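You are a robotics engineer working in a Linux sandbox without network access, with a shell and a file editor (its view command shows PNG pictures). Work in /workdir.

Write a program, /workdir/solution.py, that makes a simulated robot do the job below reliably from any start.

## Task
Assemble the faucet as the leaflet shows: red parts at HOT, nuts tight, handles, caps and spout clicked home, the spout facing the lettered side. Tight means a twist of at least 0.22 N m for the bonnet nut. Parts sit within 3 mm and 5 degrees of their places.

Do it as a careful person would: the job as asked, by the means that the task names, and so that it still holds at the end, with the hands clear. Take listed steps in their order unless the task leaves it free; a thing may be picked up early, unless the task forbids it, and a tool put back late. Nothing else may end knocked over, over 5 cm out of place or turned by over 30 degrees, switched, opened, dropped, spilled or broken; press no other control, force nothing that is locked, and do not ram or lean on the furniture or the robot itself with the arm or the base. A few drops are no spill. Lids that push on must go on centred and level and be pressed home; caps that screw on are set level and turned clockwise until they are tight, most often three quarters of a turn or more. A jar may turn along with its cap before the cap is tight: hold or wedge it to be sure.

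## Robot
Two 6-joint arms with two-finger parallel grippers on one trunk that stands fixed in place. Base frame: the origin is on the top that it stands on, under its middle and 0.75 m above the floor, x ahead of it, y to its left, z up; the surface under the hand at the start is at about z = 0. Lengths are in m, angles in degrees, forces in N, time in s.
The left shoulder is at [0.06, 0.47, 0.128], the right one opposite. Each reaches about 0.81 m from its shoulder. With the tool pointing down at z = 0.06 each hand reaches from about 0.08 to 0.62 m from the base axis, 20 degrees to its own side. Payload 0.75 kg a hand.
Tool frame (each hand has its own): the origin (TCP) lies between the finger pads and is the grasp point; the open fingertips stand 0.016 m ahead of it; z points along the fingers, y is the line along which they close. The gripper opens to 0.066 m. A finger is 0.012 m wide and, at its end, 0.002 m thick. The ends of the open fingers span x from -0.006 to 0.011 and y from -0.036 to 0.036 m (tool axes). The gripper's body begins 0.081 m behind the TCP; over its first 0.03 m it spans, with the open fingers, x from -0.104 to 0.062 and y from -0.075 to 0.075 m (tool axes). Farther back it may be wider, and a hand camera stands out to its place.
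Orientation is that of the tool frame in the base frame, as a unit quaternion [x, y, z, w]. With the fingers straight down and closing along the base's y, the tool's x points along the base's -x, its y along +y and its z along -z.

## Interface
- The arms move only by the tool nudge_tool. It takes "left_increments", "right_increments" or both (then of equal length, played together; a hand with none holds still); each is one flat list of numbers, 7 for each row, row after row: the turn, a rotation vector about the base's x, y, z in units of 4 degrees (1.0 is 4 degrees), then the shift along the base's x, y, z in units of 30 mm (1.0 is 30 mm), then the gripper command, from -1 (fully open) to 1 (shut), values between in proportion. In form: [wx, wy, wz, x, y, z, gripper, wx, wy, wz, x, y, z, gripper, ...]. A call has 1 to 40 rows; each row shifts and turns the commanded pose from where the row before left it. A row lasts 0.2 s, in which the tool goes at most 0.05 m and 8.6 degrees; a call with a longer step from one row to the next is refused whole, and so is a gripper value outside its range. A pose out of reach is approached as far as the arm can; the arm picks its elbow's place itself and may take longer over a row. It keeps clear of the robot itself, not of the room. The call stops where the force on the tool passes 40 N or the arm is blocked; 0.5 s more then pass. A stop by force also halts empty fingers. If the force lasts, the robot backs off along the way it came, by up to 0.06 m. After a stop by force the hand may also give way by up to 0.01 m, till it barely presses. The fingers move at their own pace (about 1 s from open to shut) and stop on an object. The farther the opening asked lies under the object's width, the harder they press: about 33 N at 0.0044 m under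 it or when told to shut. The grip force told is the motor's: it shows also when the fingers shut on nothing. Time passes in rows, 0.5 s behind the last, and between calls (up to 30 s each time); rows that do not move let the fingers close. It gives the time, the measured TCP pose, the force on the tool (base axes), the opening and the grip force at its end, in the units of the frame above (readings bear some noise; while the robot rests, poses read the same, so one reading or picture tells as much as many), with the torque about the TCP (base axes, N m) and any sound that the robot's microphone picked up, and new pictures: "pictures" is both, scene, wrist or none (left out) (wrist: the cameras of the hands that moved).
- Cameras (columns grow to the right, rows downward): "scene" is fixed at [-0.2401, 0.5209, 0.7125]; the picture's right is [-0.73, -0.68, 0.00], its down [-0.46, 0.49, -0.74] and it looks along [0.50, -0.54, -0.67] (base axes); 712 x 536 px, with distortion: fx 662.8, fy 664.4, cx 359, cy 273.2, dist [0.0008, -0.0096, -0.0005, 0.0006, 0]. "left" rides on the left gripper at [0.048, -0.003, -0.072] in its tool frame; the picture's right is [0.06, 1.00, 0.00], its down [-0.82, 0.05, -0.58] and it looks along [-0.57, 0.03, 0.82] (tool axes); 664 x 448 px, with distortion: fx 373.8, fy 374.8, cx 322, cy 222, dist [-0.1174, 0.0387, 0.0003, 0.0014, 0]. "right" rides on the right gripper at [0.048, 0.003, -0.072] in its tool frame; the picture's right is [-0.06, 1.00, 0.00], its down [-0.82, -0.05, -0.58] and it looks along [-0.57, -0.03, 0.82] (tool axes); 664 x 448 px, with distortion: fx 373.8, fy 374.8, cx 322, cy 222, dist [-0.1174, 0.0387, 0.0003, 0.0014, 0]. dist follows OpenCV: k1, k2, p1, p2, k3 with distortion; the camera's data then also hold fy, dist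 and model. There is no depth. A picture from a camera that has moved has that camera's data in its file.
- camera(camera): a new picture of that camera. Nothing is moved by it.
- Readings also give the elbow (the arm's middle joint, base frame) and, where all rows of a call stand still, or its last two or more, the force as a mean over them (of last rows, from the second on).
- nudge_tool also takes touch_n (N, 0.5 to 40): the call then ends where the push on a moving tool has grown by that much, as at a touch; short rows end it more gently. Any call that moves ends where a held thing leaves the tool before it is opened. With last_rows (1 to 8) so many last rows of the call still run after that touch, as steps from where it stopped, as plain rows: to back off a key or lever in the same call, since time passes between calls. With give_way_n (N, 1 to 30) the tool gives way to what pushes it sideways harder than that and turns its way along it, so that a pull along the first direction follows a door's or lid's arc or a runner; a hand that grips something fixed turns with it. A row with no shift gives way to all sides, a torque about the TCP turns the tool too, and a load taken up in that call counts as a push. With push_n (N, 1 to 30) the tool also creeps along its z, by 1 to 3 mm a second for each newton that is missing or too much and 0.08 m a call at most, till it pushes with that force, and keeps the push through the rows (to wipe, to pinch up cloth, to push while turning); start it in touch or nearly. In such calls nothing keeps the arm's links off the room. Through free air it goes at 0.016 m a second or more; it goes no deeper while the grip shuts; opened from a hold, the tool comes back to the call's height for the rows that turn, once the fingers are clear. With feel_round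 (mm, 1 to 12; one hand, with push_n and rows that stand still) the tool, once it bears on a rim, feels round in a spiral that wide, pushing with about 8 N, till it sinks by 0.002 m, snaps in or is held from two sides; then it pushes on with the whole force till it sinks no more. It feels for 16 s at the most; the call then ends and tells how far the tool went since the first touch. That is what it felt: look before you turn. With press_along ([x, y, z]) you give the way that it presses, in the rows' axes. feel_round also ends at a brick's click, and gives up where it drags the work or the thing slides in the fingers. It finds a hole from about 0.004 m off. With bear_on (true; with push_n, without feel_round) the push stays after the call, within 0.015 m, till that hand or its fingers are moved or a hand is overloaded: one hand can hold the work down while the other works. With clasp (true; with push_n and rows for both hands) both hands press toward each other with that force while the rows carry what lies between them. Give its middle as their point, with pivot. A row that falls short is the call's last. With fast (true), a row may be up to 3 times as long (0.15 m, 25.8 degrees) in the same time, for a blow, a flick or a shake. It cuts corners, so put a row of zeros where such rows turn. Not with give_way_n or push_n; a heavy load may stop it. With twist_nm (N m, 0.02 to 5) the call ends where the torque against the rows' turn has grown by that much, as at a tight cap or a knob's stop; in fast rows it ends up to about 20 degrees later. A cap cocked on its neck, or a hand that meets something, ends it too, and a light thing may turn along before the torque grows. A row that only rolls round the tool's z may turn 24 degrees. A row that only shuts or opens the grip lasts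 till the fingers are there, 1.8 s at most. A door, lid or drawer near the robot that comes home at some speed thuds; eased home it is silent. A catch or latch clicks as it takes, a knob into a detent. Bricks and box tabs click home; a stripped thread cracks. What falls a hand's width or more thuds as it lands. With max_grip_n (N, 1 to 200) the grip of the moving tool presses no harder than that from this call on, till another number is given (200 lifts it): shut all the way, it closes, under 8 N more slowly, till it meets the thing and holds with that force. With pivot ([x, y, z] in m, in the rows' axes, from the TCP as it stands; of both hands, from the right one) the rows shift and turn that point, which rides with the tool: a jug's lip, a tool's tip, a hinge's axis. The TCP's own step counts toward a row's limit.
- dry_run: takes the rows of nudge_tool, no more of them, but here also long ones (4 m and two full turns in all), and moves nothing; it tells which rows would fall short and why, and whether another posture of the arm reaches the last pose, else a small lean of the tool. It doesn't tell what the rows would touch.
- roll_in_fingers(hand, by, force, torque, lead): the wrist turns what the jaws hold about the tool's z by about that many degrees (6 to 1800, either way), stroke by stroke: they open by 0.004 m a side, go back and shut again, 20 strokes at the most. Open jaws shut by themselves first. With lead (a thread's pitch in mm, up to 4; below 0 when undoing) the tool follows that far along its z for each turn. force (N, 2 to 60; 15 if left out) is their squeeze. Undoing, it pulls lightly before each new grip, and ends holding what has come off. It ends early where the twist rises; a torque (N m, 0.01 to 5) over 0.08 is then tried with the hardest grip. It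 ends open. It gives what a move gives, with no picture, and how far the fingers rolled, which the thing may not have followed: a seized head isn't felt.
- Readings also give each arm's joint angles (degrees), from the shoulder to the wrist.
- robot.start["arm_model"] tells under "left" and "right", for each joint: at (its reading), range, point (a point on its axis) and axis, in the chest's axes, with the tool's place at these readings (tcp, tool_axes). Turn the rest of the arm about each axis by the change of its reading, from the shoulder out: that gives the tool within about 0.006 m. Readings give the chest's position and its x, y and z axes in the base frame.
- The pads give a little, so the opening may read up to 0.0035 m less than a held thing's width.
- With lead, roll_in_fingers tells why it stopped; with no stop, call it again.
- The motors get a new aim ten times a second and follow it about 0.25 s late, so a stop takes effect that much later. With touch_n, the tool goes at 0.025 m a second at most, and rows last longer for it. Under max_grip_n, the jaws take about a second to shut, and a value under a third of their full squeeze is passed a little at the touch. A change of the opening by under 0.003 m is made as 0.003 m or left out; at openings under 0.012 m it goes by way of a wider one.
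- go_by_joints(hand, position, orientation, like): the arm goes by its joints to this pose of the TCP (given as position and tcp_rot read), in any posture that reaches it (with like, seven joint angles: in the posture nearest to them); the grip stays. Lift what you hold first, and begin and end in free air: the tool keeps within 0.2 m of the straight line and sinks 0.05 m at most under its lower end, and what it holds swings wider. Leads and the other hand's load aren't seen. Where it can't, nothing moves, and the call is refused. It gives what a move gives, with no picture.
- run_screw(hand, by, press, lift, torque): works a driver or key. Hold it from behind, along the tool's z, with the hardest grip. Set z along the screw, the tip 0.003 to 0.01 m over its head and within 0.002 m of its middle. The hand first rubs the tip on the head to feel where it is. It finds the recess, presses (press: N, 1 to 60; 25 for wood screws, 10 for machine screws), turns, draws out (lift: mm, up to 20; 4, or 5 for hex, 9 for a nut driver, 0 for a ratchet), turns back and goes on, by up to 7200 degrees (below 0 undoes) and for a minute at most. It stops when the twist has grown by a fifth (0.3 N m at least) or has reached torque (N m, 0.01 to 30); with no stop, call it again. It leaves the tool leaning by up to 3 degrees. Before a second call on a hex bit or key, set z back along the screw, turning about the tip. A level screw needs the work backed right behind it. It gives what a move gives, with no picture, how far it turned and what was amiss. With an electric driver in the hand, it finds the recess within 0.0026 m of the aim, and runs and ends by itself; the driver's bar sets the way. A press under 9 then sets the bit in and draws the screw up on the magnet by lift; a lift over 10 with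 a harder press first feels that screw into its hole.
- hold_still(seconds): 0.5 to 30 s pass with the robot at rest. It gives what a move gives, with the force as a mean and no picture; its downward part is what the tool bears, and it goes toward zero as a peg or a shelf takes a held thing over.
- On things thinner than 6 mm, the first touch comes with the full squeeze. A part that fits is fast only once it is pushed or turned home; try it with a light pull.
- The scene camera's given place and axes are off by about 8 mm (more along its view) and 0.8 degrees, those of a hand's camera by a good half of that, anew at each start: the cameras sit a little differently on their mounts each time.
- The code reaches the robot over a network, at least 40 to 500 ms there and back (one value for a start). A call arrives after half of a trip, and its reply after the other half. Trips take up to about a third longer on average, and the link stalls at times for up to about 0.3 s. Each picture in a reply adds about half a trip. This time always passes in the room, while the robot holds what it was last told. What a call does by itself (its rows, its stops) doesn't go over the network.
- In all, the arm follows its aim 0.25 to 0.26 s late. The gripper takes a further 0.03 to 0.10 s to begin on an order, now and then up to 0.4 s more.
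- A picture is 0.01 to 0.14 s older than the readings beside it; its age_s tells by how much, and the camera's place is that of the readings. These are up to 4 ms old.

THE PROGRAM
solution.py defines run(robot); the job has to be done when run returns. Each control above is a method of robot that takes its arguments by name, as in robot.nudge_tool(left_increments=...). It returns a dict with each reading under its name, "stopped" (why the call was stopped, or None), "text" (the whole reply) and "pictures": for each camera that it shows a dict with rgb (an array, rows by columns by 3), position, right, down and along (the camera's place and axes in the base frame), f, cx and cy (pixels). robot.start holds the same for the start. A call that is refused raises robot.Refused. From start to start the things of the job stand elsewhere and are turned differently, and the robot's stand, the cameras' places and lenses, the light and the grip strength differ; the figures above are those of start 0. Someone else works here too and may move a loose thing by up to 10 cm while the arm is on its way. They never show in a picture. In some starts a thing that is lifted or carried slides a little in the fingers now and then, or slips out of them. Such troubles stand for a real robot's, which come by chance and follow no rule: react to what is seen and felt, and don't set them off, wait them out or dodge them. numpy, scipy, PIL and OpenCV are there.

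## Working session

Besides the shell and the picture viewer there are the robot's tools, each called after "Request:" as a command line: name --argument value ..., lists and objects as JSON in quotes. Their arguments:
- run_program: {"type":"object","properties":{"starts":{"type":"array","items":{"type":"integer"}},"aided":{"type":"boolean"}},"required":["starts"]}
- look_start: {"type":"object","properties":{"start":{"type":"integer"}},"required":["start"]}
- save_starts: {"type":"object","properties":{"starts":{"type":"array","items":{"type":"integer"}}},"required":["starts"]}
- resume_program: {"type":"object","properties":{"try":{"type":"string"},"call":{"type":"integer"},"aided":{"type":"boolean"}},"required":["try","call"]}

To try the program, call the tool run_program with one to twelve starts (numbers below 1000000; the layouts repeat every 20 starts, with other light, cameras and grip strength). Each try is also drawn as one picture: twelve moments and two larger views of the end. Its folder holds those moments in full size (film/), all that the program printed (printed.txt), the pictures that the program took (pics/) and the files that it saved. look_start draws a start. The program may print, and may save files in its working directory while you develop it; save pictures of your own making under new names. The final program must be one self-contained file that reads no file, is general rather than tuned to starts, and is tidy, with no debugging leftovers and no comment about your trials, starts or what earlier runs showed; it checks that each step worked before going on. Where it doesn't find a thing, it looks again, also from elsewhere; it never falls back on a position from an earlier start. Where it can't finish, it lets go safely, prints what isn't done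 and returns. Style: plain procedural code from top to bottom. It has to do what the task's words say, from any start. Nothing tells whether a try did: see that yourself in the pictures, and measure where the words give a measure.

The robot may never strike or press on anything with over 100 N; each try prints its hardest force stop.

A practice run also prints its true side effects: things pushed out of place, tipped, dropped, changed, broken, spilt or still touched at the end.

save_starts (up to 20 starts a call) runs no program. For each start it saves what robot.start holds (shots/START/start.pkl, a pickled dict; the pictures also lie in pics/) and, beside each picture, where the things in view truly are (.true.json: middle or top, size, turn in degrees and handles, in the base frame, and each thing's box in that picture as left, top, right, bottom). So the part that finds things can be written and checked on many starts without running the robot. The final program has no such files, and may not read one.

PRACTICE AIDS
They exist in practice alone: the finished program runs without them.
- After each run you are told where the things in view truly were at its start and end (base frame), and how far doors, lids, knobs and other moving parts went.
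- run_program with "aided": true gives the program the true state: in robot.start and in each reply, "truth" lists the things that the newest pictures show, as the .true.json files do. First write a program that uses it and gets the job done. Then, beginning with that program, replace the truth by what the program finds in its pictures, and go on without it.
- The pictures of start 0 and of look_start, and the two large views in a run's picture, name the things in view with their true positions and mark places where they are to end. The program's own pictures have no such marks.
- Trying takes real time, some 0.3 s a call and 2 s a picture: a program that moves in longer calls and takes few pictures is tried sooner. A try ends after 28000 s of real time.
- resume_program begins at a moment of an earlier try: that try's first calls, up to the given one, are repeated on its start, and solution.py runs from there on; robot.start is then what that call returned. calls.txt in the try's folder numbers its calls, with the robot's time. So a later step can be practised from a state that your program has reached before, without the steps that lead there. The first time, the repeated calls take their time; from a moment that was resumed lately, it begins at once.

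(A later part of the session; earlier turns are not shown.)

View /workdir/tmp/a.png

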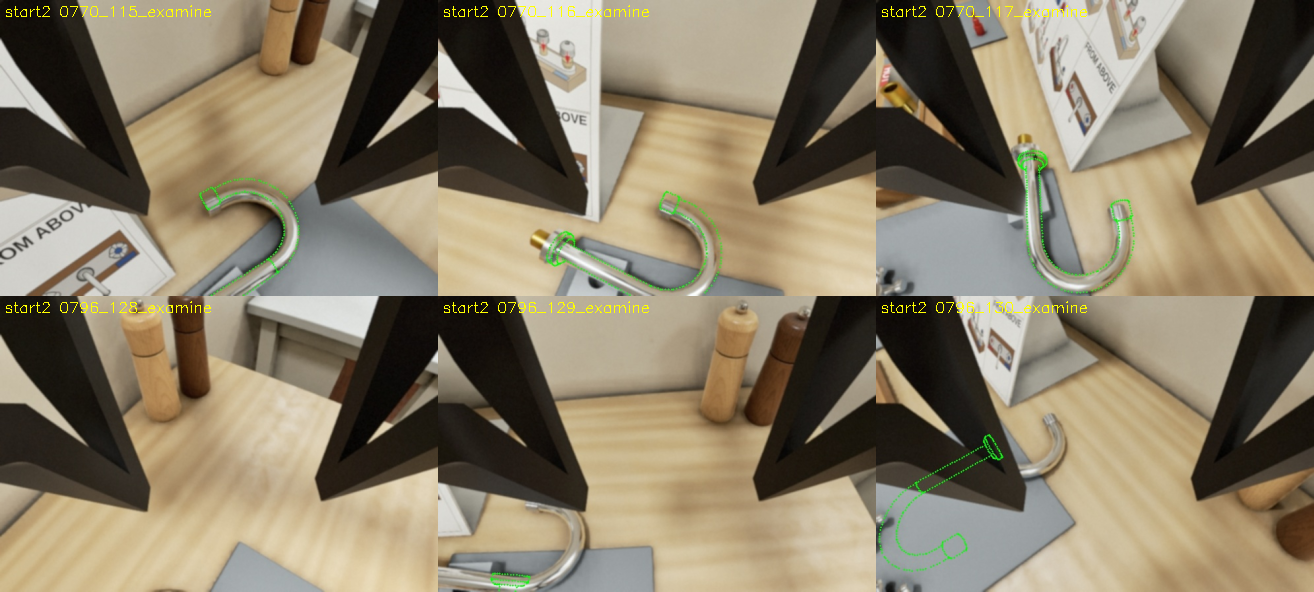

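```bash
cd /workdir && wc -l src/*.py && cat build.sh && cat solution_dev.py && cat solution_drop.py && cat src/10_geom.py src/20_arm.py
```

```text
    90 src/10_geom.py
   271 src/20_arm.py
   144 src/30_see.py
   178 src/40_body.py
   129 src/45_parts.py
   191 src/50_paths.py
    40 src/55_calib.py
   268 src/60_find.py
   177 src/65_plan.py
   179 src/70_grasp.py
   230 src/75_mount.py
   216 src/90_main.py
  2113 total
#!/bin/bash
cd /workdir; cat src/[0-9]*.py > prog.py
if [ "$1" = final ]; then grep -v '#dev$' prog.py > solution.py; fi
import sys; sys.path.insert(0,'/workdir')
from devrun import *
def run(robot):
    guarded(P.run,Logged(robot))
import sys; sys.path.insert(0,'/workdir')
from devrun import *
import os
D=dict(left=None)
gv,cg,tk=P.grip_value,P.check_grip,P.take
def grip_value(hand):
    if D['left'] is not None and S.arm[hand].held is not None:
        D['left']-=1
        if D['left']<0: return float(np.clip(1-2*(S.arm[hand].width+0.012)/OPEN,-1,1))
    return gv(hand)
def check_grip(hand):
    if D['left'] is not None and D['left']<-1:
        D['left']=None; say('DROPPED at',(tool_pose(hand)[:3,3]*1e3).round()); stay(hand,3); stay(hand,3)
        p=S.arm[hand].held
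        if p is not None: say('not dropped')
    cg(hand)
P.grip_value,P.check_grip=grip_value,check_grip
def one(kind,colour,boss):
    hand=P.fetch(kind,colour,boss); part=S.arm[hand].held
    if D['left'] is not None:
        T=best_turn(hand,[seat_pose(kind,boss)])@inverse(S.arm[hand].grip)
        travel(hand,shifted(T,(WAY_IN[kind][0]+18)*MM*UP)); D['left']=-5; stay(hand,3)
    say('IN HAND',name_of(part),held_truth(hand,S.arm[hand].grip))
    if kind=='spout': seat(hand,seat_pose('spout','middle'),6); return
    places=[pose(p) for p in roomy_spots(part,8)]
    set_down(hand,best_turn(hand,places,tippings(kind)),0.011)
    part.boss='none'
def main(robot):
    begin(robot); insist(first_look); checkpoint('found')
    rng=np.random.default_rng(int(robot.start['left_position'][0]*1e4))
    for k in (4,5,2,7,9,0,6,3,8,11):
        kind,colour,boss=STEPS[k]
        say('=== TEST',kind,colour); insist(note_table); D['left']=int(rng.choice([1,2,3,8,11,14,18]))
        S.spoilt=[]; tr=attempt(one,kind,colour,boss)
        for _ in range(4):
            if tr is not None: tr=attempt(recover) or attempt(one,kind,colour,boss)
        say('=== OUTCOME',kind,tr); D['left']=None
        if tr is not None:
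            insist(recover)
            if (kind,colour) in missing(): p=new_part(kind,pose([-1,0,0]),colour); p.boss='none'; S.parts.append(p)
        checkpoint('test%d'%k)
    say('END')
def run(robot):
    guarded(main,Logged(robot))
from types import SimpleNamespace

import cv2
import numpy as np
from scipy.spatial.transform import Rotation

MM = 0.001
UP = np.array([0.0, 0.0, 1.0])
HANDS = ("left", "right")
SIDE = {"left": 1, "right": -1}
S = SimpleNamespace()  # what the program knows about the robot and the work


class Trouble(Exception):
    """A step did not work; another attempt may mend it."""


# ---------------------------------------------------------------- geometry

def unit(v):
    v = np.asarray(v, float)
    return v / (np.linalg.norm(v, axis=-1, keepdims=True) + 1e-12)


def spin(axis, degrees):
    """Rotation matrix about an axis."""
    x, y, z = unit(axis)
    k = np.array([[0, -z, y], [z, 0, -x], [-y, x, 0]])
    a = np.radians(degrees)
    return np.eye(3) + np.sin(a) * k + (1 - np.cos(a)) * k @ k


def pose(position, rotation=np.eye(3)):
    T = np.eye(4)
    T[:3, :3], T[:3, 3] = rotation, position
    return T


def inverse(T):
    return pose(-T[:3, :3].T @ T[:3, 3], T[:3, :3].T)


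def apply(T, points):
    return np.asarray(points) @ T[:3, :3].T + T[:3, 3]


def shifted(T, offset):
    return pose(T[:3, 3] + offset, T[:3, :3])


def twist(x):
    """Pose from a shift and a rotation vector."""
    return pose(x[:3], Rotation.from_rotvec(x[3:]).as_matrix())


def difference(A, B):
    """Shift and rotation vector, in base axes, that lead from pose A to pose B."""
    return np.r_[B[:3, 3] - A[:3, 3], Rotation.from_matrix(B[:3, :3] @ A[:3, :3].T).as_rotvec()]


def nudged(T, x):
    """T shifted, and turned about its own origin, in base axes."""
    return pose(T[:3, 3] + x[:3], Rotation.from_rotvec(x[3:]).as_matrix() @ T[:3, :3])


def angle(a, b):
    return np.degrees(np.arccos(np.clip(unit(a) @ unit(b), -1, 1)))


def swing(a, b):
    """The smallest rotation that turns direction a into direction b."""
    axis = np.cross(a, b)
    if np.linalg.norm(axis) < 1e-9:
        axis = np.cross(a, [0.3, 0.9, 0.1])
    return spin(axis, angle(a, b))


def heading(v):
    return np.degrees(np.arctan2(v[1], v[0]))


def wrapped(degrees, period=360.0):
    return (degrees + period / 2) % period - period / 2


def facing(yaw, pitch=0.0):
    """Tool pointing down with its camera looking along yaw; pitch raises the fingers that way."""
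    return spin(UP, yaw) @ spin([0, 1, 0], 180.0 - pitch)


# ---------------------------------------------------------------- the arms

JOINTS = [0, 1, 3, 4, 5, 6]
SAG = np.radians([0, -3.15, -0.55, -7.8, -6.25, 0])  # how far each command must lead its joint, per metre of the hand's lever
DRAG = np.radians([[0.14, 0.31, 0.38, 0.1, 0.22, 0.18], [0, 1.85, 0, 0, 0, 0]])  # the same for friction: fixed and per metre
EFFORT = np.radians([0.7, 0.6, 0.8, 1.5, 1.2, 1.5]) ** -2  # reluctance to use each joint for a fine correction
STIFFNESS = np.array([160.0, 300.0, 340.0, 54.0, 140.0, 50.0])  # N m per radian
LIMITS = np.radians([[-60, 75.5], [-100, 69], [20, 174], [-102, 102], [13, 123], [-170, 170]])
CRANK = np.arctan2(0.0595, 0.3)  # the elbow's offset from the upper arm's line
OPEN = 0.066


def load_arm(start, hand):
    """Joint axes, limits and camera mount of one arm, with an empty calibration."""
    model, chest = start["arm_model"][hand], np.array(start["chest position"])
    axes = unit(np.array(model["axis"])[JOINTS])
    tool = Rotation.from_matrix(np.array(model["tool_axes"]).T).as_matrix()
    cross = np.array([[[0, -z, y], [z, 0, -x], [-y, x, 0]] for x, y, z in axes])
    picture = start["pictures"][hand]
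    camera = np.array([picture["right"], picture["down"], picture["along"]]).T
    arm = SimpleNamespace(
        zero=np.radians(model["at"])[JOINTS], limits=np.radians(model["range"])[JOINTS],
        points=np.array(model["point"])[JOINTS] + chest, axes=axes, cross=cross, square=cross @ cross,
        tool=pose(np.array(model["tcp"]) + chest, tool), error=np.zeros(12), lead=np.zeros(6),
        opening=OPEN, held=None, grip=np.eye(4), first_grip=np.eye(4))
    arm.q = arm.zero.copy()
    arm.mount = inverse(arm.tool) @ pose(picture["position"], Rotation.from_matrix(camera).as_matrix())
    return arm


def forward(hand, q):
    """Tool pose at joint angles q, and a point on and the direction of each joint's axis."""
    arm = S.arm[hand]
    a = (q - arm.zero)[:, None, None]
    turns = np.eye(3) + np.sin(a) * arm.cross + (1 - np.cos(a)) * arm.square
    R, t = np.eye(3), np.zeros(3)
    points, axes = np.empty((6, 3)), np.empty((6, 3))
    for i in range(6):
        points[i], axes[i] = R @ arm.points[i] + t, R @ arm.axes[i]
        R = R @ turns[i]
        t = points[i] - R @ arm.points[i]
    return pose(t, R) @ arm.tool, points, axes


def jacobian(T, points, axes):
    return np.r_[np.cross(axes, T[:3, 3] - points).T, axes.T]


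def tool_pose(hand, q=None):
    """Where the tool truly is when the joints read q."""
    arm = S.arm[hand]
    return forward(hand, (arm.q if q is None else q) + arm.error[:6])[0]


def camera_mount(hand):
    arm = S.arm[hand]
    return arm.mount @ twist(arm.error[6:])


def solve_arm(hand, T, near):
    """Joint readings near the given ones that truly put the tool at T; None if there are none."""
    arm = S.arm[hand]
    q = near + arm.error[:6]
    for _ in range(25):
        F, points, axes = forward(hand, q)
        miss = difference(F, T)
        if np.abs(miss).max() < 2e-5:
            q = q - arm.error[:6]
            inside = (q > arm.limits[:, 0] + 0.05) & (q < arm.limits[:, 1] - 0.05)
            return q if inside.all() and q[2] > np.radians(20) else None
        J = jacobian(F, points, axes)
        step = np.linalg.solve(J.T @ J + 1e-5 * np.eye(6), J.T @ miss)
        q = q + step * min(1.0, 0.5 / np.abs(step).max())
    return None


def postures(hand, poses):
    """For a stack of tool poses: joint readings with the elbow up, which of them the arm can take, elbows and wrists."""
    arm = S.arm[hand]
    shoulder, sense = arm.points[1], arm.axes[0, 2]
    upper, fore, tool = np.linalg.norm(np.diff([shoulder, arm.points[2], arm.points[4], arm.tool[:3, 3]], axis=0), axis=1)
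    wrist = poses[:, :3, 3] - tool * poses[:, :3, 2]
    x, y, z = (wrist - shoulder).T
    bearing, slope, span = np.arctan2(y, x), np.arctan2(np.hypot(x, y), z), np.sqrt(x * x + y * y + z * z)
    first = slope - np.arccos(np.clip((upper ** 2 + span ** 2 - fore ** 2) / (2 * upper * span), -1, 1))
    second = slope + np.arccos(np.clip((fore ** 2 + span ** 2 - upper ** 2) / (2 * fore * span), -1, 1))
    elbow = shoulder + upper * np.c_[np.sin(first) * np.cos(bearing), np.sin(first) * np.sin(bearing), np.cos(first)]
    M = Rotation.from_euler("ZY", np.c_[bearing, second]).as_matrix().transpose(0, 2, 1) @ poses[:, :3, :3]
    q = np.c_[sense * bearing, first - CRANK, second - first + CRANK, sense * np.arctan2(M[:, 1, 2], M[:, 0, 2]),
              np.arccos(np.clip(M[:, 2, 2], -1, 1)), sense * np.arctan2(M[:, 2, 1], -M[:, 2, 0])] - arm.error[:6]
    return q, (span < 0.598) & (q > LIMITS[:, 0]).all(1) & (q < LIMITS[:, 1]).all(1), elbow, wrist


def posture(hand, T):
    """Joint readings for one tool pose; None if it is out of reach."""
    q, possible = postures(hand, T[None])[:2]
    return q[0] if possible[0] else None


def take_readings(reply):
    """Refine each arm's rounded joint angles with its finer position reading."""
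    S.reply = reply
    for hand, arm in S.arm.items():
        q = np.radians(reply[hand + "_joint angles"])[JOINTS]
        T = pose(reply[hand + "_position"], Rotation.from_quat(reply[hand + "_tcp_rot"]).as_matrix())
        F, points, axes = forward(hand, q)
        J, weight = jacobian(F, points, axes), np.array([30.0, 30.0, 30.0, 0.7, 0.7, 0.7])
        arm.q = q + np.linalg.solve(J.T * weight @ J + np.eye(6), J.T * weight @ difference(F, T))
        arm.width = reply[hand + "_grip_width"]


def leads(hand, q):
    """How far each joint's command must lead it to bear the arm's weight, and how much more to overcome friction."""
    T, joints, axes = forward(hand, q)
    lever = (np.cross(UP, apply(T, -0.12 * UP) - joints) * axes).sum(1)
    return SAG * lever, DRAG[0] + DRAG[1] * np.abs(lever)


def grip_value(hand):
    return float(np.clip(1 - 2 * S.arm[hand].opening / OPEN, -1, 1))


def send(hand, commands, **options):
    """Run joint commands as rows; the arm's lead keeps account of how far its command lies ahead of it."""
    arm = S.arm[hand]
    command = arm.q + arm.lead
    commands = [q for a, b in zip([command] + commands, commands) for q in swept(hand, a, b, 1.4)]
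    for first in range(0, len(commands), 40):
        rows = []
        for goal in commands[first:first + 40]:
            step = difference(forward(hand, command)[0], forward(hand, goal)[0])
            rows += [*(np.degrees(step[3:]) / 4), *(step[:3] / 0.03), grip_value(hand)]
            command = goal
        reply = S.robot.nudge_tool(**{hand + "_increments": [float(x) for x in rows]}, **options)
        take_readings(reply)
        if "out of reach" in reply["text"] and not reply["stopped"]:
            reply["stopped"] = "out of reach"
        arm.lead = leads(hand, arm.q)[0] if reply["stopped"] else command - arm.q
        if reply["stopped"]:
            break
    check_grip(hand)
    return reply


def check_grip(hand):
    """Notice when a part has slipped out of the fingers."""
    arm = S.arm[hand]
    part = arm.held
    if part is not None and (arm.width < 3 * MM or "left the" in (S.reply["stopped"] or "")):
        part.pose, arm.held = tool_pose(hand) @ arm.grip, None
        forget(part)
        raise Trouble("the %s slipped out of the fingers" % name_of(part))


def play(hand, path, contact=False, **options):
    """Follow a path of joint readings, each command leading its joint against weight and friction."""
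    arm = S.arm[hand]
    q, commands = arm.q, []
    sag, drag = leads(hand, q)
    slack = np.clip(arm.lead - sag, -drag, drag)
    if np.abs(arm.lead - sag - slack).max() > np.radians(0.5):
        commands = swept(hand, q + arm.lead, q + sag + slack)
    for goal in path:
        sag, drag = leads(hand, goal)
        slack, q = np.clip(slack + 8 * (goal - q), -drag, drag), goal
        commands.append(goal + sag + slack)
    reply = send(hand, commands, **options)
    if reply["stopped"] and not contact:
        raise Trouble("the %s arm was stopped" % hand)
    if not reply["stopped"] and np.linalg.norm(reply[hand + "_contact_force"]) < 6.5:
        arm.lead = sag + slack
    return reply


def stay(hand, rows=1, **options):
    """Keep the arm's command as it is."""
    arm = S.arm[hand]
    return send(hand, [arm.q + arm.lead] * rows, **options)


def felt(hand):
    """The force with which the tool presses down."""
    return S.reply.get(hand + "_mean force", S.reply[hand + "_contact_force"])[2]


def press_lead(hand):
    """How far each joint's command must lead it for each newton with which the tool presses down."""
    arm = S.arm[hand]
    return -jacobian(*forward(hand, arm.q + arm.error[:6]))[2] / STIFFNESS


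def relax(hand):
    """Take the load off the arm where it stands."""
    arm = S.arm[hand]
    for spare in (0.8, 1.1, 1.4):
        sag, drag = leads(hand, arm.q)
        send(hand, swept(hand, arm.q + arm.lead, arm.q + sag - spare * drag * [0, 1, 1, 0, 0, 0]))
        if felt(hand) < 4:
            return


def straight(hand, A, B, near, step=0.02, turn=5.0):
    """Joint readings along the straight line from pose A to pose B; None if it leaves the reach."""
    d = difference(A, B)
    count = int(max(1, np.ceil(np.linalg.norm(d[:3]) / step), np.ceil(np.degrees(np.linalg.norm(d[3:])) / turn)))
    path = []
    for k in range(1, count + 1):
        near = solve_arm(hand, nudged(A, d * k / count), near)
        if near is None:
            return None
        path.append(near)
    return path


def swept(hand, start, goal, stride=1.0):
    """Joint readings evenly spaced from start to goal, each within a row of the one before."""
    poses = [forward(hand, q)[0] for q in np.linspace(start, goal, 7)]
    steps = np.array([difference(A, B) for A, B in zip(poses, poses[1:])])
    rows = 6 * max(np.linalg.norm(steps[:, :3], axis=1).max() / 0.03, np.linalg.norm(steps[:, 3:], axis=1).max() / 0.1)
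    return list(np.linspace(start, goal, int(rows / stride) + 2)[1:])


def glide(hand, T, step=0.02, turn=5.0, **options):
    """Move the tool in a straight line to T."""
    path = straight(hand, tool_pose(hand), T, S.arm[hand].q, step, turn)
    if path is None:
        raise Trouble("a place is out of the %s arm's reach" % hand)
    return play(hand, path, **options)


def settle(hand, T, within=0.7 * MM, height=1.5 * MM, point=np.zeros(3), tries=10):
    """Correct the pose, sparing the stiff joints, until this point of the tool lies where T puts it; False if something is met."""
    arm = S.arm[hand]
    for _ in range(tries):
        now, joints, axes = forward(hand, arm.q + arm.error[:6])
        miss = difference(now @ pose(point), T @ pose(point))
        if np.hypot(*miss[:2]) < within and abs(miss[2]) < height and np.linalg.norm(miss[3:]) < np.radians(1.2):
            break
        scale = 1 / np.array([within, within, 1.5 * height, 0.025, 0.025, 0.025])
        J, miss = jacobian(now @ pose(point), joints, axes) * scale[:, None], miss * scale
        change = np.zeros(6)
        for moving in (slice(None), None):
            if moving is None:
                moving = np.abs(change) > np.radians(0.05)
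            A, change = J[:, moving], np.zeros(6)
            change[moving] = np.linalg.solve(A.T @ A + np.diag(EFFORT[moving]), A.T @ miss)
        play(hand, swept(hand, arm.q, arm.q + change))
        if felt(hand) > 6:
            relax(hand)
            return False
    return True


def creep(hand, T, point=np.zeros(3), stage=0.008):
    """Go straight to T in short stages, each aimed anew; False if something is met."""
    way = apply(T, point) - apply(tool_pose(hand), point)
    for share in np.linspace(1, 0, int(np.linalg.norm(way) / stage) + 2)[1:]:
        glide(hand, shifted(T, -share * way))
        if felt(hand) > 6:
            relax(hand)
            return False
    return True


def set_fingers(hand, opening, **options):
    """Open or shut the fingers with the arm at rest."""
    arm = S.arm[hand]
    arm.opening = opening
    return stay(hand, 3, **options)
```

```bash
cd /workdir && cat src/30_see.py src/40_body.py src/45_parts.py
```

```text
# ---------------------------------------------------------------- pictures and edges

ANY = (0.0, 0.0, 0.0)  # an edge whose colours on either side are not known
FINGER = np.array([[-1.39, -0.07, 16.36], [6.0, -0.07, 16.35], [-25.48, 6.73, -50.05],
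                   [8.54, 1.85, 16.0], [16.06, 18.78, -21.79]]) * MM


def project(view, points):
    """Pixels at which the view's camera sees points of the base frame."""
    X = (np.asarray(points) - view.camera[:3, 3]) @ view.camera[:3, :3]
    depth = np.maximum(X[..., 2], 1e-3)
    x, y = X[..., 0] / depth, X[..., 1] / depth
    k1, k2, p1, p2, k3 = view.dist
    r = np.minimum(x * x + y * y, 2.0)
    gain = 1 + r * (k1 + r * (k2 + r * k3))
    x, y = x * gain + 2 * p1 * x * y + p2 * (r + 2 * x * x), y * gain + p1 * (r + 2 * y * y) + 2 * p2 * x * y
    return np.stack([view.K[0, 0] * x + view.K[0, 2], view.K[1, 1] * y + view.K[1, 2]], -1)


def on_level(view, pixels, z):
    """Where the rays through these pixels meet the level z."""
    flat = cv2.undistortPointsIter(np.asarray(pixels, float).reshape(-1, 1, 2), view.K, view.dist,
                                   None, None, (3, 20, 1e-7)).reshape(-1, 2)
    rays = np.c_[flat, np.ones(len(flat))] @ view.camera[:3, :3].T
    return view.camera[:3, 3] + rays * ((z - view.camera[2, 3]) / np.minimum(rays[:, 2], -1e-3))[:, None]


def sample(image, pixels):
    grid = pixels.reshape(len(pixels), -1, 2).astype(np.float32)
    values = cv2.remap(image, grid[..., 0], grid[..., 1], cv2.INTER_LINEAR, borderMode=cv2.BORDER_REPLICATE)
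    return values.reshape(pixels.shape[:-1] + image.shape[2:])


def in_sight(view, pixels):
    """Which pixels lie in the picture and are not covered by the fingers or what they hold."""
    rows, columns = view.covered.shape
    u = np.clip(np.rint(pixels[..., 0]).astype(int), 0, columns - 1)
    v = np.clip(np.rint(pixels[..., 1]).astype(int), 0, rows - 1)
    return view.covered[v, u] == 0


def place_camera(view):
    """Set the view's camera pose and the fingers' outline from the present calibration."""
    view.tool = tool_pose(view.hand, view.q)
    view.camera = view.tool @ camera_mount(view.hand)
    view.covered = np.full(view.lab.shape[:2], 255, np.uint8)
    view.covered[4:-4, 4:-4] = 0
    tip, corner, inner, outer_tip, outer = FINGER
    beyond = outer + 0.45 * (outer - outer_tip)
    outline = np.array([inner + 0.3 * (inner - tip), tip, corner, outer_tip, beyond,
                        [0.021, 0.06, -0.043], [0.0, 0.06, -0.075]])
    dense = np.concatenate([np.linspace(a, b, 12) for a, b in zip(outline, np.roll(outline, -1, 0))])
    for side in (1, -1):
        pixels = project(view, apply(view.tool, (dense + [0, view.width / 2, 0]) * [1, side, 1]))
        polygon = [np.rint(np.clip(pixels, -2000, 2000)).astype(np.int32)]
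        cv2.fillPoly(view.covered, polygon, 255)
        cv2.polylines(view.covered, polygon, True, 255, 7)
    return view


def plain_view(picture, **more):
    """A picture in Lab colours, with its lens."""
    smooth = cv2.GaussianBlur(picture["rgb"].astype(np.float32) / 255, (0, 0), 0.8)
    K = np.array([[picture["f"], 0, picture["cx"]], [0, picture["fy"], picture["cy"]], [0, 0, 1]])
    return SimpleNamespace(K=K, dist=np.array(picture["dist"], float), lab=cv2.cvtColor(smooth, cv2.COLOR_RGB2Lab), **more)


def make_view(hand, picture):
    arm = S.arm[hand]
    return place_camera(plain_view(picture, hand=hand, q=arm.q.copy(), width=arm.width))


def look(hand):
    """A new picture from a hand's camera, taken at rest."""
    reply = stay(hand, pictures="wrist")
    pictures = reply["pictures"] if hand in reply["pictures"] else S.robot.camera(camera=hand)["pictures"]
    return make_view(hand, pictures[hand])


def line_edge(a, b, count, outward, colour):
    """Rows of [point, tangent, outward direction, change of Lab colour going outward] along a line."""
    a, b = np.array(a, float), np.array(b, float)
    points = a + ((np.arange(count) + 0.5) / count)[:, None] * (b - a)
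    return np.c_[points, np.tile([*unit(b - a), *outward, *colour], (count, 1))]


def ring_edge(centre, radius, count, colour):
    """The same round a level circle."""
    a = np.arange(count) * 2 * np.pi / count
    out = np.c_[np.cos(a), np.sin(a), 0 * a]
    return np.c_[centre + radius * out, -out[:, 1], out[:, 0], 0 * a, out, np.tile(colour, (count, 1))]


def carried(T, edges):
    R = T[:3, :3].T
    return np.c_[apply(T, edges[:, :3]), edges[:, 3:6] @ R, edges[:, 6:9] @ R, edges[:, 9:]]


def edge_pixels(view, edges):
    """Pixels of edge points and their outward normals in the picture."""
    pixels = project(view, edges[:, :3])
    along = unit(project(view, edges[:, :3] + 1e-4 * edges[:, 3:6]) - pixels)
    normals = np.c_[-along[:, 1], along[:, 0]]
    outward = project(view, edges[:, :3] + 1e-4 * edges[:, 6:9]) - pixels
    return pixels, normals * np.where((outward * normals).sum(1) < 0, -1, 1)[:, None]


def match_edges(view, edges, reach, masked=True):
    """Look for each edge point along its normal, up to reach pixels away."""
    pixels, normals = edge_pixels(view, edges)
    rows, columns = view.covered.shape
    inside = (pixels > 4).all(1) & (pixels < [columns - 5, rows - 5]).all(1)
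    seen = in_sight(view, pixels) if masked else inside
    edges, pixels, normals = edges[seen], pixels[seen], normals[seen]
    if len(edges) == 0:
        return SimpleNamespace(points=np.zeros((0, 3)), pixels=pixels, normals=normals, weight=np.zeros(0), tried=0)
    s = np.arange(-reach - 1, reach + 1.01, 0.5)
    along = np.c_[-normals[:, 1], normals[:, 0]]
    grid = (pixels[:, None, None] + s[None, :, None, None] * normals[:, None, None]
            + np.array([-1.0, 0.0, 1.0])[None, None, :, None] * along[:, None, None])
    profile = sample(view.lab, grid).mean(2)
    change, s = profile[:, 2:] - profile[:, :-2], s[1:-1]
    colour = edges[:, None, 9:]
    strength = np.where(colour.any(2), (change * colour).sum(2), np.linalg.norm(change, axis=2))
    a, b, c = strength[:, :-2], strength[:, 1:-1], strength[:, 2:]
    merit = np.where((b >= a) & (b >= c), np.sqrt(np.maximum(b, 0)), 0) * np.exp(-0.7 * (s[1:-1] / reach) ** 2)
    k, i = merit.argmax(1), np.arange(len(edges))
    a, b, c = a[i, k], b[i, k], c[i, k]
    offset = s[k + 1] + 0.25 * (a - c) / np.minimum(a - 2 * b + c, -1e-6)
    found = pixels + np.clip(offset, -reach, reach)[:, None] * normals
    good = (merit[i, k] > 0) & (b > 1.2) & (in_sight(view, found) | (not masked))
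    return SimpleNamespace(points=edges[good, :3], pixels=found[good], normals=normals[good],
                           weight=np.minimum(b[good] / 4, 1.0), tried=len(edges))


def misfit(view, match, points, scale):
    """Distances in pixels of points from their edges, the gradients of these, and robust weights."""
    pixels = project(view, points)
    residual = ((pixels - match.pixels) * match.normals).sum(1)
    moved = project(view, points[None] + 1e-5 * np.eye(3)[:, None])
    gradient = ((moved - pixels) * match.normals).sum(2).T / 1e-5
    return residual, gradient, match.weight / (1 + (residual / scale) ** 2)


# ---------------------------------------------------------------- the faucet body and the calibration

BLOCK = np.array([55.0, 140.0, 41.8]) * MM  # half width, half length, height
PLATE = 56.5 * MM
BOSS = {"hot": np.array([0, 101.7, 75.7]) * MM, "middle": np.array([0, 0, 80.0]) * MM,
        "cold": np.array([0, -101.7, 75.7]) * MM}  # the middle of each mouth, in the body's frame
LABEL = np.array([[-51.0, 71.6], [-31.8, 71.6], [-31.8, 131.8], [-51.0, 131.8]]) * MM
ARM_DOUBT = np.r_[np.radians([1.5, 0.8, 0.8, 4.0, 2.0, 2.0]), [4 * MM] * 3, np.radians([0.45] * 3)]


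def turned_to(eye, edge, side):
    """The points of an edge whose outer side is turned to the eye (1) or away from it (-1)."""
    return edge[side * (unit(eye - edge[:, :3]) * edge[:, 6:9]).sum(1) > 0.03]


def landmarks(eye):
    """Edges of the labels, the open bosses and the parts fixed on the others, and the eye, in the body's frame."""
    edges = []
    for side, colour in ((1, (0, -0.8, 0.6)), (-1, (0, 0, 1))):
        corners = np.c_[LABEL * [1, side], [BLOCK[2]] * 4]
        for a, b in zip(corners, np.roll(corners, -1, 0)):
            count = int(np.linalg.norm(b - a) / (3.5 * MM))
            edges.append(line_edge(a, b, count, unit(a + b - 2 * corners.mean(0)), colour))
    for name, mouth in BOSS.items():
        outer, bore, lip, depth = np.array((13.93, 9.3, 10.43, 1.4) if name == "middle" else (14.35, 10.39, 11.35, 1.2)) * MM
        stack = sorted((part for part in S.parts if part.boss == name and part.kind != "sleeve"), key=lambda part: SEAT[part.kind])
        if not stack:
            edges += [turned_to(eye, ring_edge(mouth, outer, 32, (0, 0, -1)), -1),
                      turned_to(eye, ring_edge(mouth - depth * UP, bore, 32, (0.7, 0, 0.7)), -1),
                      turned_to(eye, ring_edge(mouth, lip, 32, (0.7, 0, 0.7)), 1)]
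        covers = [SEAT[part.kind] + STACKS[part.kind][-1][2] for part in stack if part.kind in ("nut", "bell")]
        for part in [part for part in stack if part.kind in ("valve", "handle", "cap", "spout")][-1:]:
            if part.done and part.kind != "spout":
                T = inverse(S.body) @ seat_pose(part.kind, name)
                own = carried(T, part_edges(part.kind, part.colour, apply(inverse(T), eye)))
                edges.append(own[(own[:, 2] > max([76.5, *covers]) * MM) & (np.linalg.norm(own[:, :2] - mouth[:2], axis=1) < 0.011)])
    return np.concatenate(edges)


def body_edges(eye):
    """Edges of the body that show from this point, both in the body's frame."""
    edges = []
    for side in (1, -1):
        x, y, z = (BLOCK - 0.5 * MM) * [side, side, 1]
        edges += [line_edge((x, -0.13, z), (x, 0.13, z), 40, (side, 0, 0), (0.8, -0.6, 0)),
                  line_edge((-0.048, y, z), (0.048, y, z), 16, (0, side, 0), (0.8, -0.6, 0)),
                  line_edge((side * 0.0275, -0.075, PLATE), (side * 0.0275, 0.075, PLATE), 30, (side, 0, 0), (0, 0.7, 0.7))]
    return np.r_[landmarks(eye), turned_to(eye, np.concatenate(edges), -1)]


def match_body(view, body, reach):
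    """Body edges found in the view, with their points in the body's frame."""
    edges = body_edges(apply(inverse(body), view.camera[:3, 3]))
    match = match_edges(view, carried(body, edges), reach)
    match.points = apply(inverse(body), match.points)
    return match


def match_fingers(view, reach):
    """Finger edges found in the view, with their points in the tool's frame."""
    edges = []
    for side in (1, -1):
        tip, corner, inner, outer_tip, outer = (FINGER + [0, view.width / 2, 0]) * [1, side, 1]
        edges += [line_edge(tip + 0.15 * (corner - tip), corner + 0.15 * (tip - corner), 8, (0, -side, 0), (1, 0, 0)),
                  line_edge(tip + 0.05 * (inner - tip), inner, 24, (0, -side, 0), (1, 0, 0)),
                  line_edge(outer_tip + 0.05 * (outer - outer_tip), outer, 24, (0.8, 0.6 * side, 0.3), (1, 0, 0))]
    match = match_edges(view, carried(view.tool, np.concatenate(edges)), reach, masked=False)
    match.points = apply(inverse(view.tool), match.points)
    return match


def label_guess(view):
    """A rough pose of the body from the HOT and COLD labels in a view; None if neither shows whole."""
    a, b = view.lab[..., 1], view.lab[..., 2]
    found = []
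    for side, mask in ((1, (a > 26) & (a > 1.15 * b)), (-1, b < -14)):
        mask = cv2.morphologyEx(mask.astype(np.uint8), cv2.MORPH_CLOSE, np.ones((3, 3), np.uint8))
        for contour in cv2.findContours(mask, cv2.RETR_EXTERNAL, cv2.CHAIN_APPROX_NONE)[0]:
            if cv2.contourArea(contour) < 200:
                continue
            outline = (on_level(view, contour[:, 0], BLOCK[2])[:, :2] / MM).astype(np.float32)
            centre, (short, long), yaw = cv2.minAreaRect(outline)
            if short > long:
                short, long, yaw = long, short, yaw + 90
            filled = cv2.contourArea(cv2.convexHull(outline)) / (short * long + 1e-9)
            if 52 < long < 72 and 15 < short < 25 and filled > 0.88:
                found.append((side, np.array(centre) * MM, wrapped(yaw, 180)))
    if not found:
        return None
    R = spin(UP, np.median([yaw for _, _, yaw in found]))
    origins = [centre - R[:2, :2] @ (LABEL.mean(0) * [1, side]) for side, centre, _ in found]
    return pose([*np.median(origins, 0), 0.0], R)


def fit_body(view, body, reaches, doubt=(0.02, 0.02, 0.02, 0.1, 0.1, 0.1)):
    """Fit the body to one view; gives the last match, its good share and the pose."""
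    start, doubt = body, np.array(doubt)
    for reach in reaches:
        match = match_body(view, body, reach)
        for _ in range(4):
            points = apply(body, match.points)
            r, g, w = misfit(view, match, points, max(0.6, reach / 5))
            J = np.c_[g, np.cross(points - body[:3, 3], g)]
            step = np.linalg.solve(J.T * w @ J + np.diag(doubt ** -2), J.T * w @ r + difference(start, body) / doubt ** 2)
            body = nudged(body, -step)
    return match, (np.abs(r) < 1.0).sum() / max(match.tried, 1), body


def adjust():
    """Solve for joint offsets, camera mounts and the body's place from all edges matched so far."""
    for scale in (30, 10, 4, 2, 1, 0.7, 0.7):
        H, g = np.zeros((27, 27)), np.zeros(27)
        for k, hand in enumerate(HANDS):
            own = slice(12 * k, 12 * k + 12)
            H[own, own] += np.diag(ARM_DOUBT ** -2)
            g[own] += S.arm[hand].error / ARM_DOUBT ** 2
        H[24:, 24:] += np.eye(3)
        for view in S.calibration:
            first = 12 * HANDS.index(view.hand)
            tool, joints, axes = forward(view.hand, view.q + S.arm[view.hand].error[:6])
            view.camera = tool @ camera_mount(view.hand)
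            for match, frame in ((view.body, S.body), (view.fingers, tool)):
                if match is None:
                    continue
                points = apply(frame, match.points)
                r, d, w = misfit(view, match, points, scale)
                J = np.zeros((len(r), 27))
                lever = np.cross(points - view.camera[:3, 3], d)
                J[:, first + 6:first + 12] = -np.c_[d @ view.camera[:3, :3], lever @ view.camera[:3, :3]]
                if frame is S.body:
                    J[:, first:first + 6] = -(np.cross(axes[:, None], points[None] - joints[:, None]) * d).sum(2).T
                    J[:, 24:] = np.c_[d[:, :2], np.cross(points - frame[:3, 3], d)[:, 2]]
                H += 0.2 * J.T * w @ J
                g += 0.2 * J.T * w @ r
        step = -np.linalg.solve(H, g)
        for k, hand in enumerate(HANDS):
            S.arm[hand].error += step[12 * k:12 * k + 12]
        S.body = nudged(S.body, np.r_[step[24:26], 0, 0, 0, step[26]])


def calibrate_fingers(view):
    """Place the hand's camera on its mount from the outline of the empty fingers."""
    view.body = None
    S.calibration.append(view)
    for reach in (45, 30, 15, 8, 4):
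        view.fingers = match_fingers(view, reach)
        adjust()
        place_camera(view)


def calibrate_body(view):
    """Add a view of the body to the calibration if its edges can be matched."""
    guesses = [guess for guess in (label_guess(view), S.body if S.body_seen else None) if guess is not None]
    fits = [fit_body(view, guess, (14, 10, 7, 5, 3, 3)) + (guess,) for guess in guesses]
    if not fits:
        return False
    match, share, _, guess = max(fits, key=lambda fit: fit[1])
    if share < 0.6 or len(match.points) < 70:
        return False
    if not S.body_seen:
        S.body, S.body_seen = guess, True
    view.body, view.fingers = match, match_fingers(view, 4)
    S.calibration.append(view)
    adjust()
    return True


def refine_calibration():
    """Match all calibration views anew from the joint solution and solve again."""
    for reach in (5, 3):
        for view in S.calibration:
            place_camera(view)
            view.fingers = match_fingers(view, reach)
            if view.body is not None:
                view.body = match_body(view, S.body, reach)
        adjust()


# ---------------------------------------------------------------- the parts

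# A part's frame has its origin in the middle of its foot and z along its axis. Sizes are in mm.
TINT = {"red": (0, -0.95, -0.25), "blue": (0.1, 0, 1), "brass": (0, 0, -1), "chrome": ANY}
KNOB = [(4, 10), (3.7, 17), (6.1, 23.6), (5.9, 25.8), (2.9, 27.8)]
KNOB_HEIGHT = 12.3
SHAPES = {  # turned pieces: material, then (radius, height) from the foot up; a third number marks a crease
    "valve": [("paint", [(8.9, 0), (9.9, 0.9), (9.9, 21.8), (6.7, 21.8), (6.7, 35.8), (5.9, 36.6)]),
              ("brass", [(3.7, 36.6), (3.7, 53.1), (3.1, 53.8)])],
    "nut": [("brass", [(18.7, 0), (18.7, 15.3), (18.2, 16, 1)])],
    "bell": [("chrome", [(24.6, 0), (24.5, 2), (23.6, 3.5), (23.4, 23), (22.2, 26.8), (12.9, 35, 1)])],
    "sleeve": [("chrome", [(21.2, 0), (21.4, 3, 1), (20.2, 4), (20.2, 23, 1), (19.5, 24)])],
    "handle": [("chrome", [(10, 0), (10.2, 20.4, 1)]), ("brass", [(4.7, 20.4), (4.7, 25.2), (4, 26)])],
    "cap": [("paint", [(10.3, 0), (10.2, 10.6), (7.9, 12.4), (4, 13.7)])],
    "spout": [("chrome", [(18, 21.5), (18, 27, 1), (14, 31, 1), (8, 31), (8, 131)])]}
HOLES = {"nut": [(7.3, 16), (14.5, 0)], "bell": [(7.5, 35), (22, 0)], "sleeve": [(14.3, 24), (14.5, 0)],
         "cap": [(5.6, 0)]}  # radius and height of the dark openings
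STACKS = {"valve": [(10, 0, 22), (6.7, 22, 37), (4, 37, 54)], "nut": [(19, 0, 16)], "bell": [(24.5, 0, 35)],
          "sleeve": [(21, 0, 24)], "handle": [(28, 0, 18.5), (5, 18.5, 26)], "cap": [(10.5, 0, 14)], "spout": [(18, 0, 31)]}
SPOUT = [50.0, 131.0, 119.0, 8.0]
AERATOR = [(10.5, 103.5), (10.5, 119.5)]


def spout_line():
    bend, top, outlet, _ = SPOUT
    a = np.radians(np.arange(0, 181, 15))
    return np.r_[[[0, 0, 0]], np.c_[bend - bend * np.cos(a), 0 * a, top + bend * np.sin(a)], [[2 * bend, 0, outlet]]] * MM


def new_part(kind, T, colour=None):
    return SimpleNamespace(kind=kind, colour=colour, pose=T, boss=None, hand=None, strayed=False, clicked=False, done=False)


def turned(T, material, profile, ends=True):
    """A solid of revolution about the z of pose T, with sample points on its rims and flanks."""
    rz = np.array([vertex[:2] for vertex in profile], float) * MM
    along = unit(np.diff(np.r_[[[0, rz[0, 1]]], rz, [[0, rz[-1, 1]]]], axis=0))
    normals = np.c_[along[:, 1], -along[:, 0]]
    rims, flanks = [np.zeros((0, 11))], [np.zeros((0, 5))]
    for i, (r, z) in enumerate(rz):
        (r1, z1), (r2, z2) = normals[i], normals[i + 1]
        if r1 * z2 - z1 * r2 > 0 and ends:
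            a = np.linspace(0, 2 * np.pi, int(10 + 1.7 * r / MM), endpoint=False)
            rims.append(np.c_[np.cos(a), np.sin(a), np.tile([r, z, r1, z1, r2, z2, len(profile[i]) > 2, i, 0], (len(a), 1))])
        if i and z - rz[i - 1, 1] > 1.5 * MM:
            count = int(np.ceil(np.linalg.norm(rz[i] - rz[i - 1]) / (3.5 * MM)))
            share = (np.arange(count)[:, None] + 0.5) / count
            flanks.append(np.c_[rz[i - 1] + share * (rz[i] - rz[i - 1]), np.tile(normals[i], (count, 1)), i - 1 + share])
    return SimpleNamespace(pose=T, back=inverse(T), material=material, rz=rz,
                           rims=np.concatenate(rims), flanks=np.concatenate(flanks))


def build_shapes():
    """The turned pieces of each kind of part."""
    shapes = {kind: [turned(np.eye(4), *piece) for piece in pieces] for kind, pieces in SHAPES.items()}
    for yaw in range(0, 360, 90):
        T = pose(KNOB_HEIGHT * MM * UP, spin(UP, yaw) @ spin([0, 1, 0], 90))
        shapes["handle"].append(turned(T, "chrome", KNOB))
    shapes["spout"].append(turned(pose([2 * SPOUT[0] * MM, 0, 0]), "chrome", AERATOR))
    line = spout_line()[1:]
    for a, b in zip(line, line[1:]):
        profile = [(SPOUT[3], 0), (SPOUT[3], np.linalg.norm(b - a) / MM)]
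        shapes["spout"].append(turned(pose(a, swing(UP, b - a)), "chrome", profile, ends=False))
    return shapes


def piece_edges(piece, eye, colour):
    """Outline and creases of a turned piece as seen from the eye, all in the piece's frame."""
    c, s, r, z, r1, z1, r2, z2, crease = piece.rims.T[:9]
    out, up = c * eye[0] + s * eye[1] - r, eye[2] - z
    first, second = r1 * out + z1 * up > 0, r2 * out + z2 * up > 0
    rims = np.c_[r * c, r * s, z, -s, c, 0 * c, (r1 + r2) * c, (r1 + r2) * s, z1 + z2, np.outer(first != second, colour)]
    edges = [rims[(first != second) | (first & (crease > 0))]]
    r, z, nr, nz = piece.flanks.T[:4]
    cosine = (r - nz * (eye[2] - z) / nr) / (np.hypot(eye[0], eye[1]) + 1e-9)
    r, z, nr, nz, cosine = (x[np.abs(cosine) < 0.95] for x in (r, z, nr, nz, cosine))
    for side in (1, -1):
        a = np.arctan2(eye[1], eye[0]) + side * np.arccos(cosine)
        c, s = np.cos(a), np.sin(a)
        edges.append(np.c_[r * c, r * s, z, -nz * c, -nz * s, nr, nr * c, nr * s, nz, np.tile(colour, (len(r), 1))])
    return np.concatenate(edges)


def part_edges(kind, colour, eye):
    """The edges of a part that show from the eye, both in the part's frame."""
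    edges = []
    for piece in S.shapes[kind]:
        tint = TINT[colour if piece.material == "paint" else piece.material]
        edges.append(carried(piece.pose, piece_edges(piece, apply(piece.back, eye), tint)))
    for radius, height in HOLES.get(kind, []):
        if unit(eye - height * MM * UP)[2] * (1 if height else -1) > 0.2:
            edges.append(ring_edge(height * MM * UP, radius * MM, int(10 + 1.7 * radius), (0.8, 0, 0)))
    edges = np.concatenate(edges)
    rays = edges[:, None, :3] + unit(eye - edges[:, :3])[:, None] * (np.geomspace(1.5, 45, 14) * MM)[:, None]
    hidden = np.zeros(len(edges), bool)
    for piece in S.shapes[kind][:6]:
        x, y, z = apply(piece.back, rays).T
        hidden |= (np.hypot(x, y) < np.interp(z, piece.rz[:, 1], piece.rz[:, 0], 0, 0) - 0.3 * MM).any(0)
    return edges[~hidden]


def match_part(view, part, reach):
    """The part's edges found in the view, with their points in the part's frame."""
    back = inverse(part.pose)
    edges = part_edges(part.kind, part.colour, apply(back, view.camera[:3, 3]))
    match = match_edges(view, carried(part.pose, edges), reach)
    match.points = apply(back, match.points)
    return match


def fit_part(part, views, reaches, doubt, centre=np.zeros(3)):
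    """Move the part onto its edges in the views; doubt is how far this point of it may shift and turn, in base axes."""
    start, stiffness = part.pose @ pose(centre), np.asarray(doubt, float) ** -2
    for reach in reaches:
        matches = [match_part(view, part, reach) for view in views]
        for _ in range(3):
            pivot, good = part.pose @ pose(centre), 0
            H, g = np.diag(stiffness), stiffness * difference(start, pivot)
            for view, match in zip(views, matches):
                points = apply(part.pose, match.points)
                r, d, w = misfit(view, match, points, max(0.7, reach / 4))
                J = np.c_[d, np.cross(points - pivot[:3, 3], d)]
                H, g, good = H + 0.3 * J.T * w @ J, g + 0.3 * J.T * w @ r, good + (match.weight * (np.abs(r) < 1)).sum()
            part.pose = nudged(pivot, -np.linalg.solve(H, g)) @ pose(-centre)
    tried = sum(match.tried for match in matches)
    part.evidence, part.tried = good - 0.35 * tried, tried
    return good / max(tried, 1)
```

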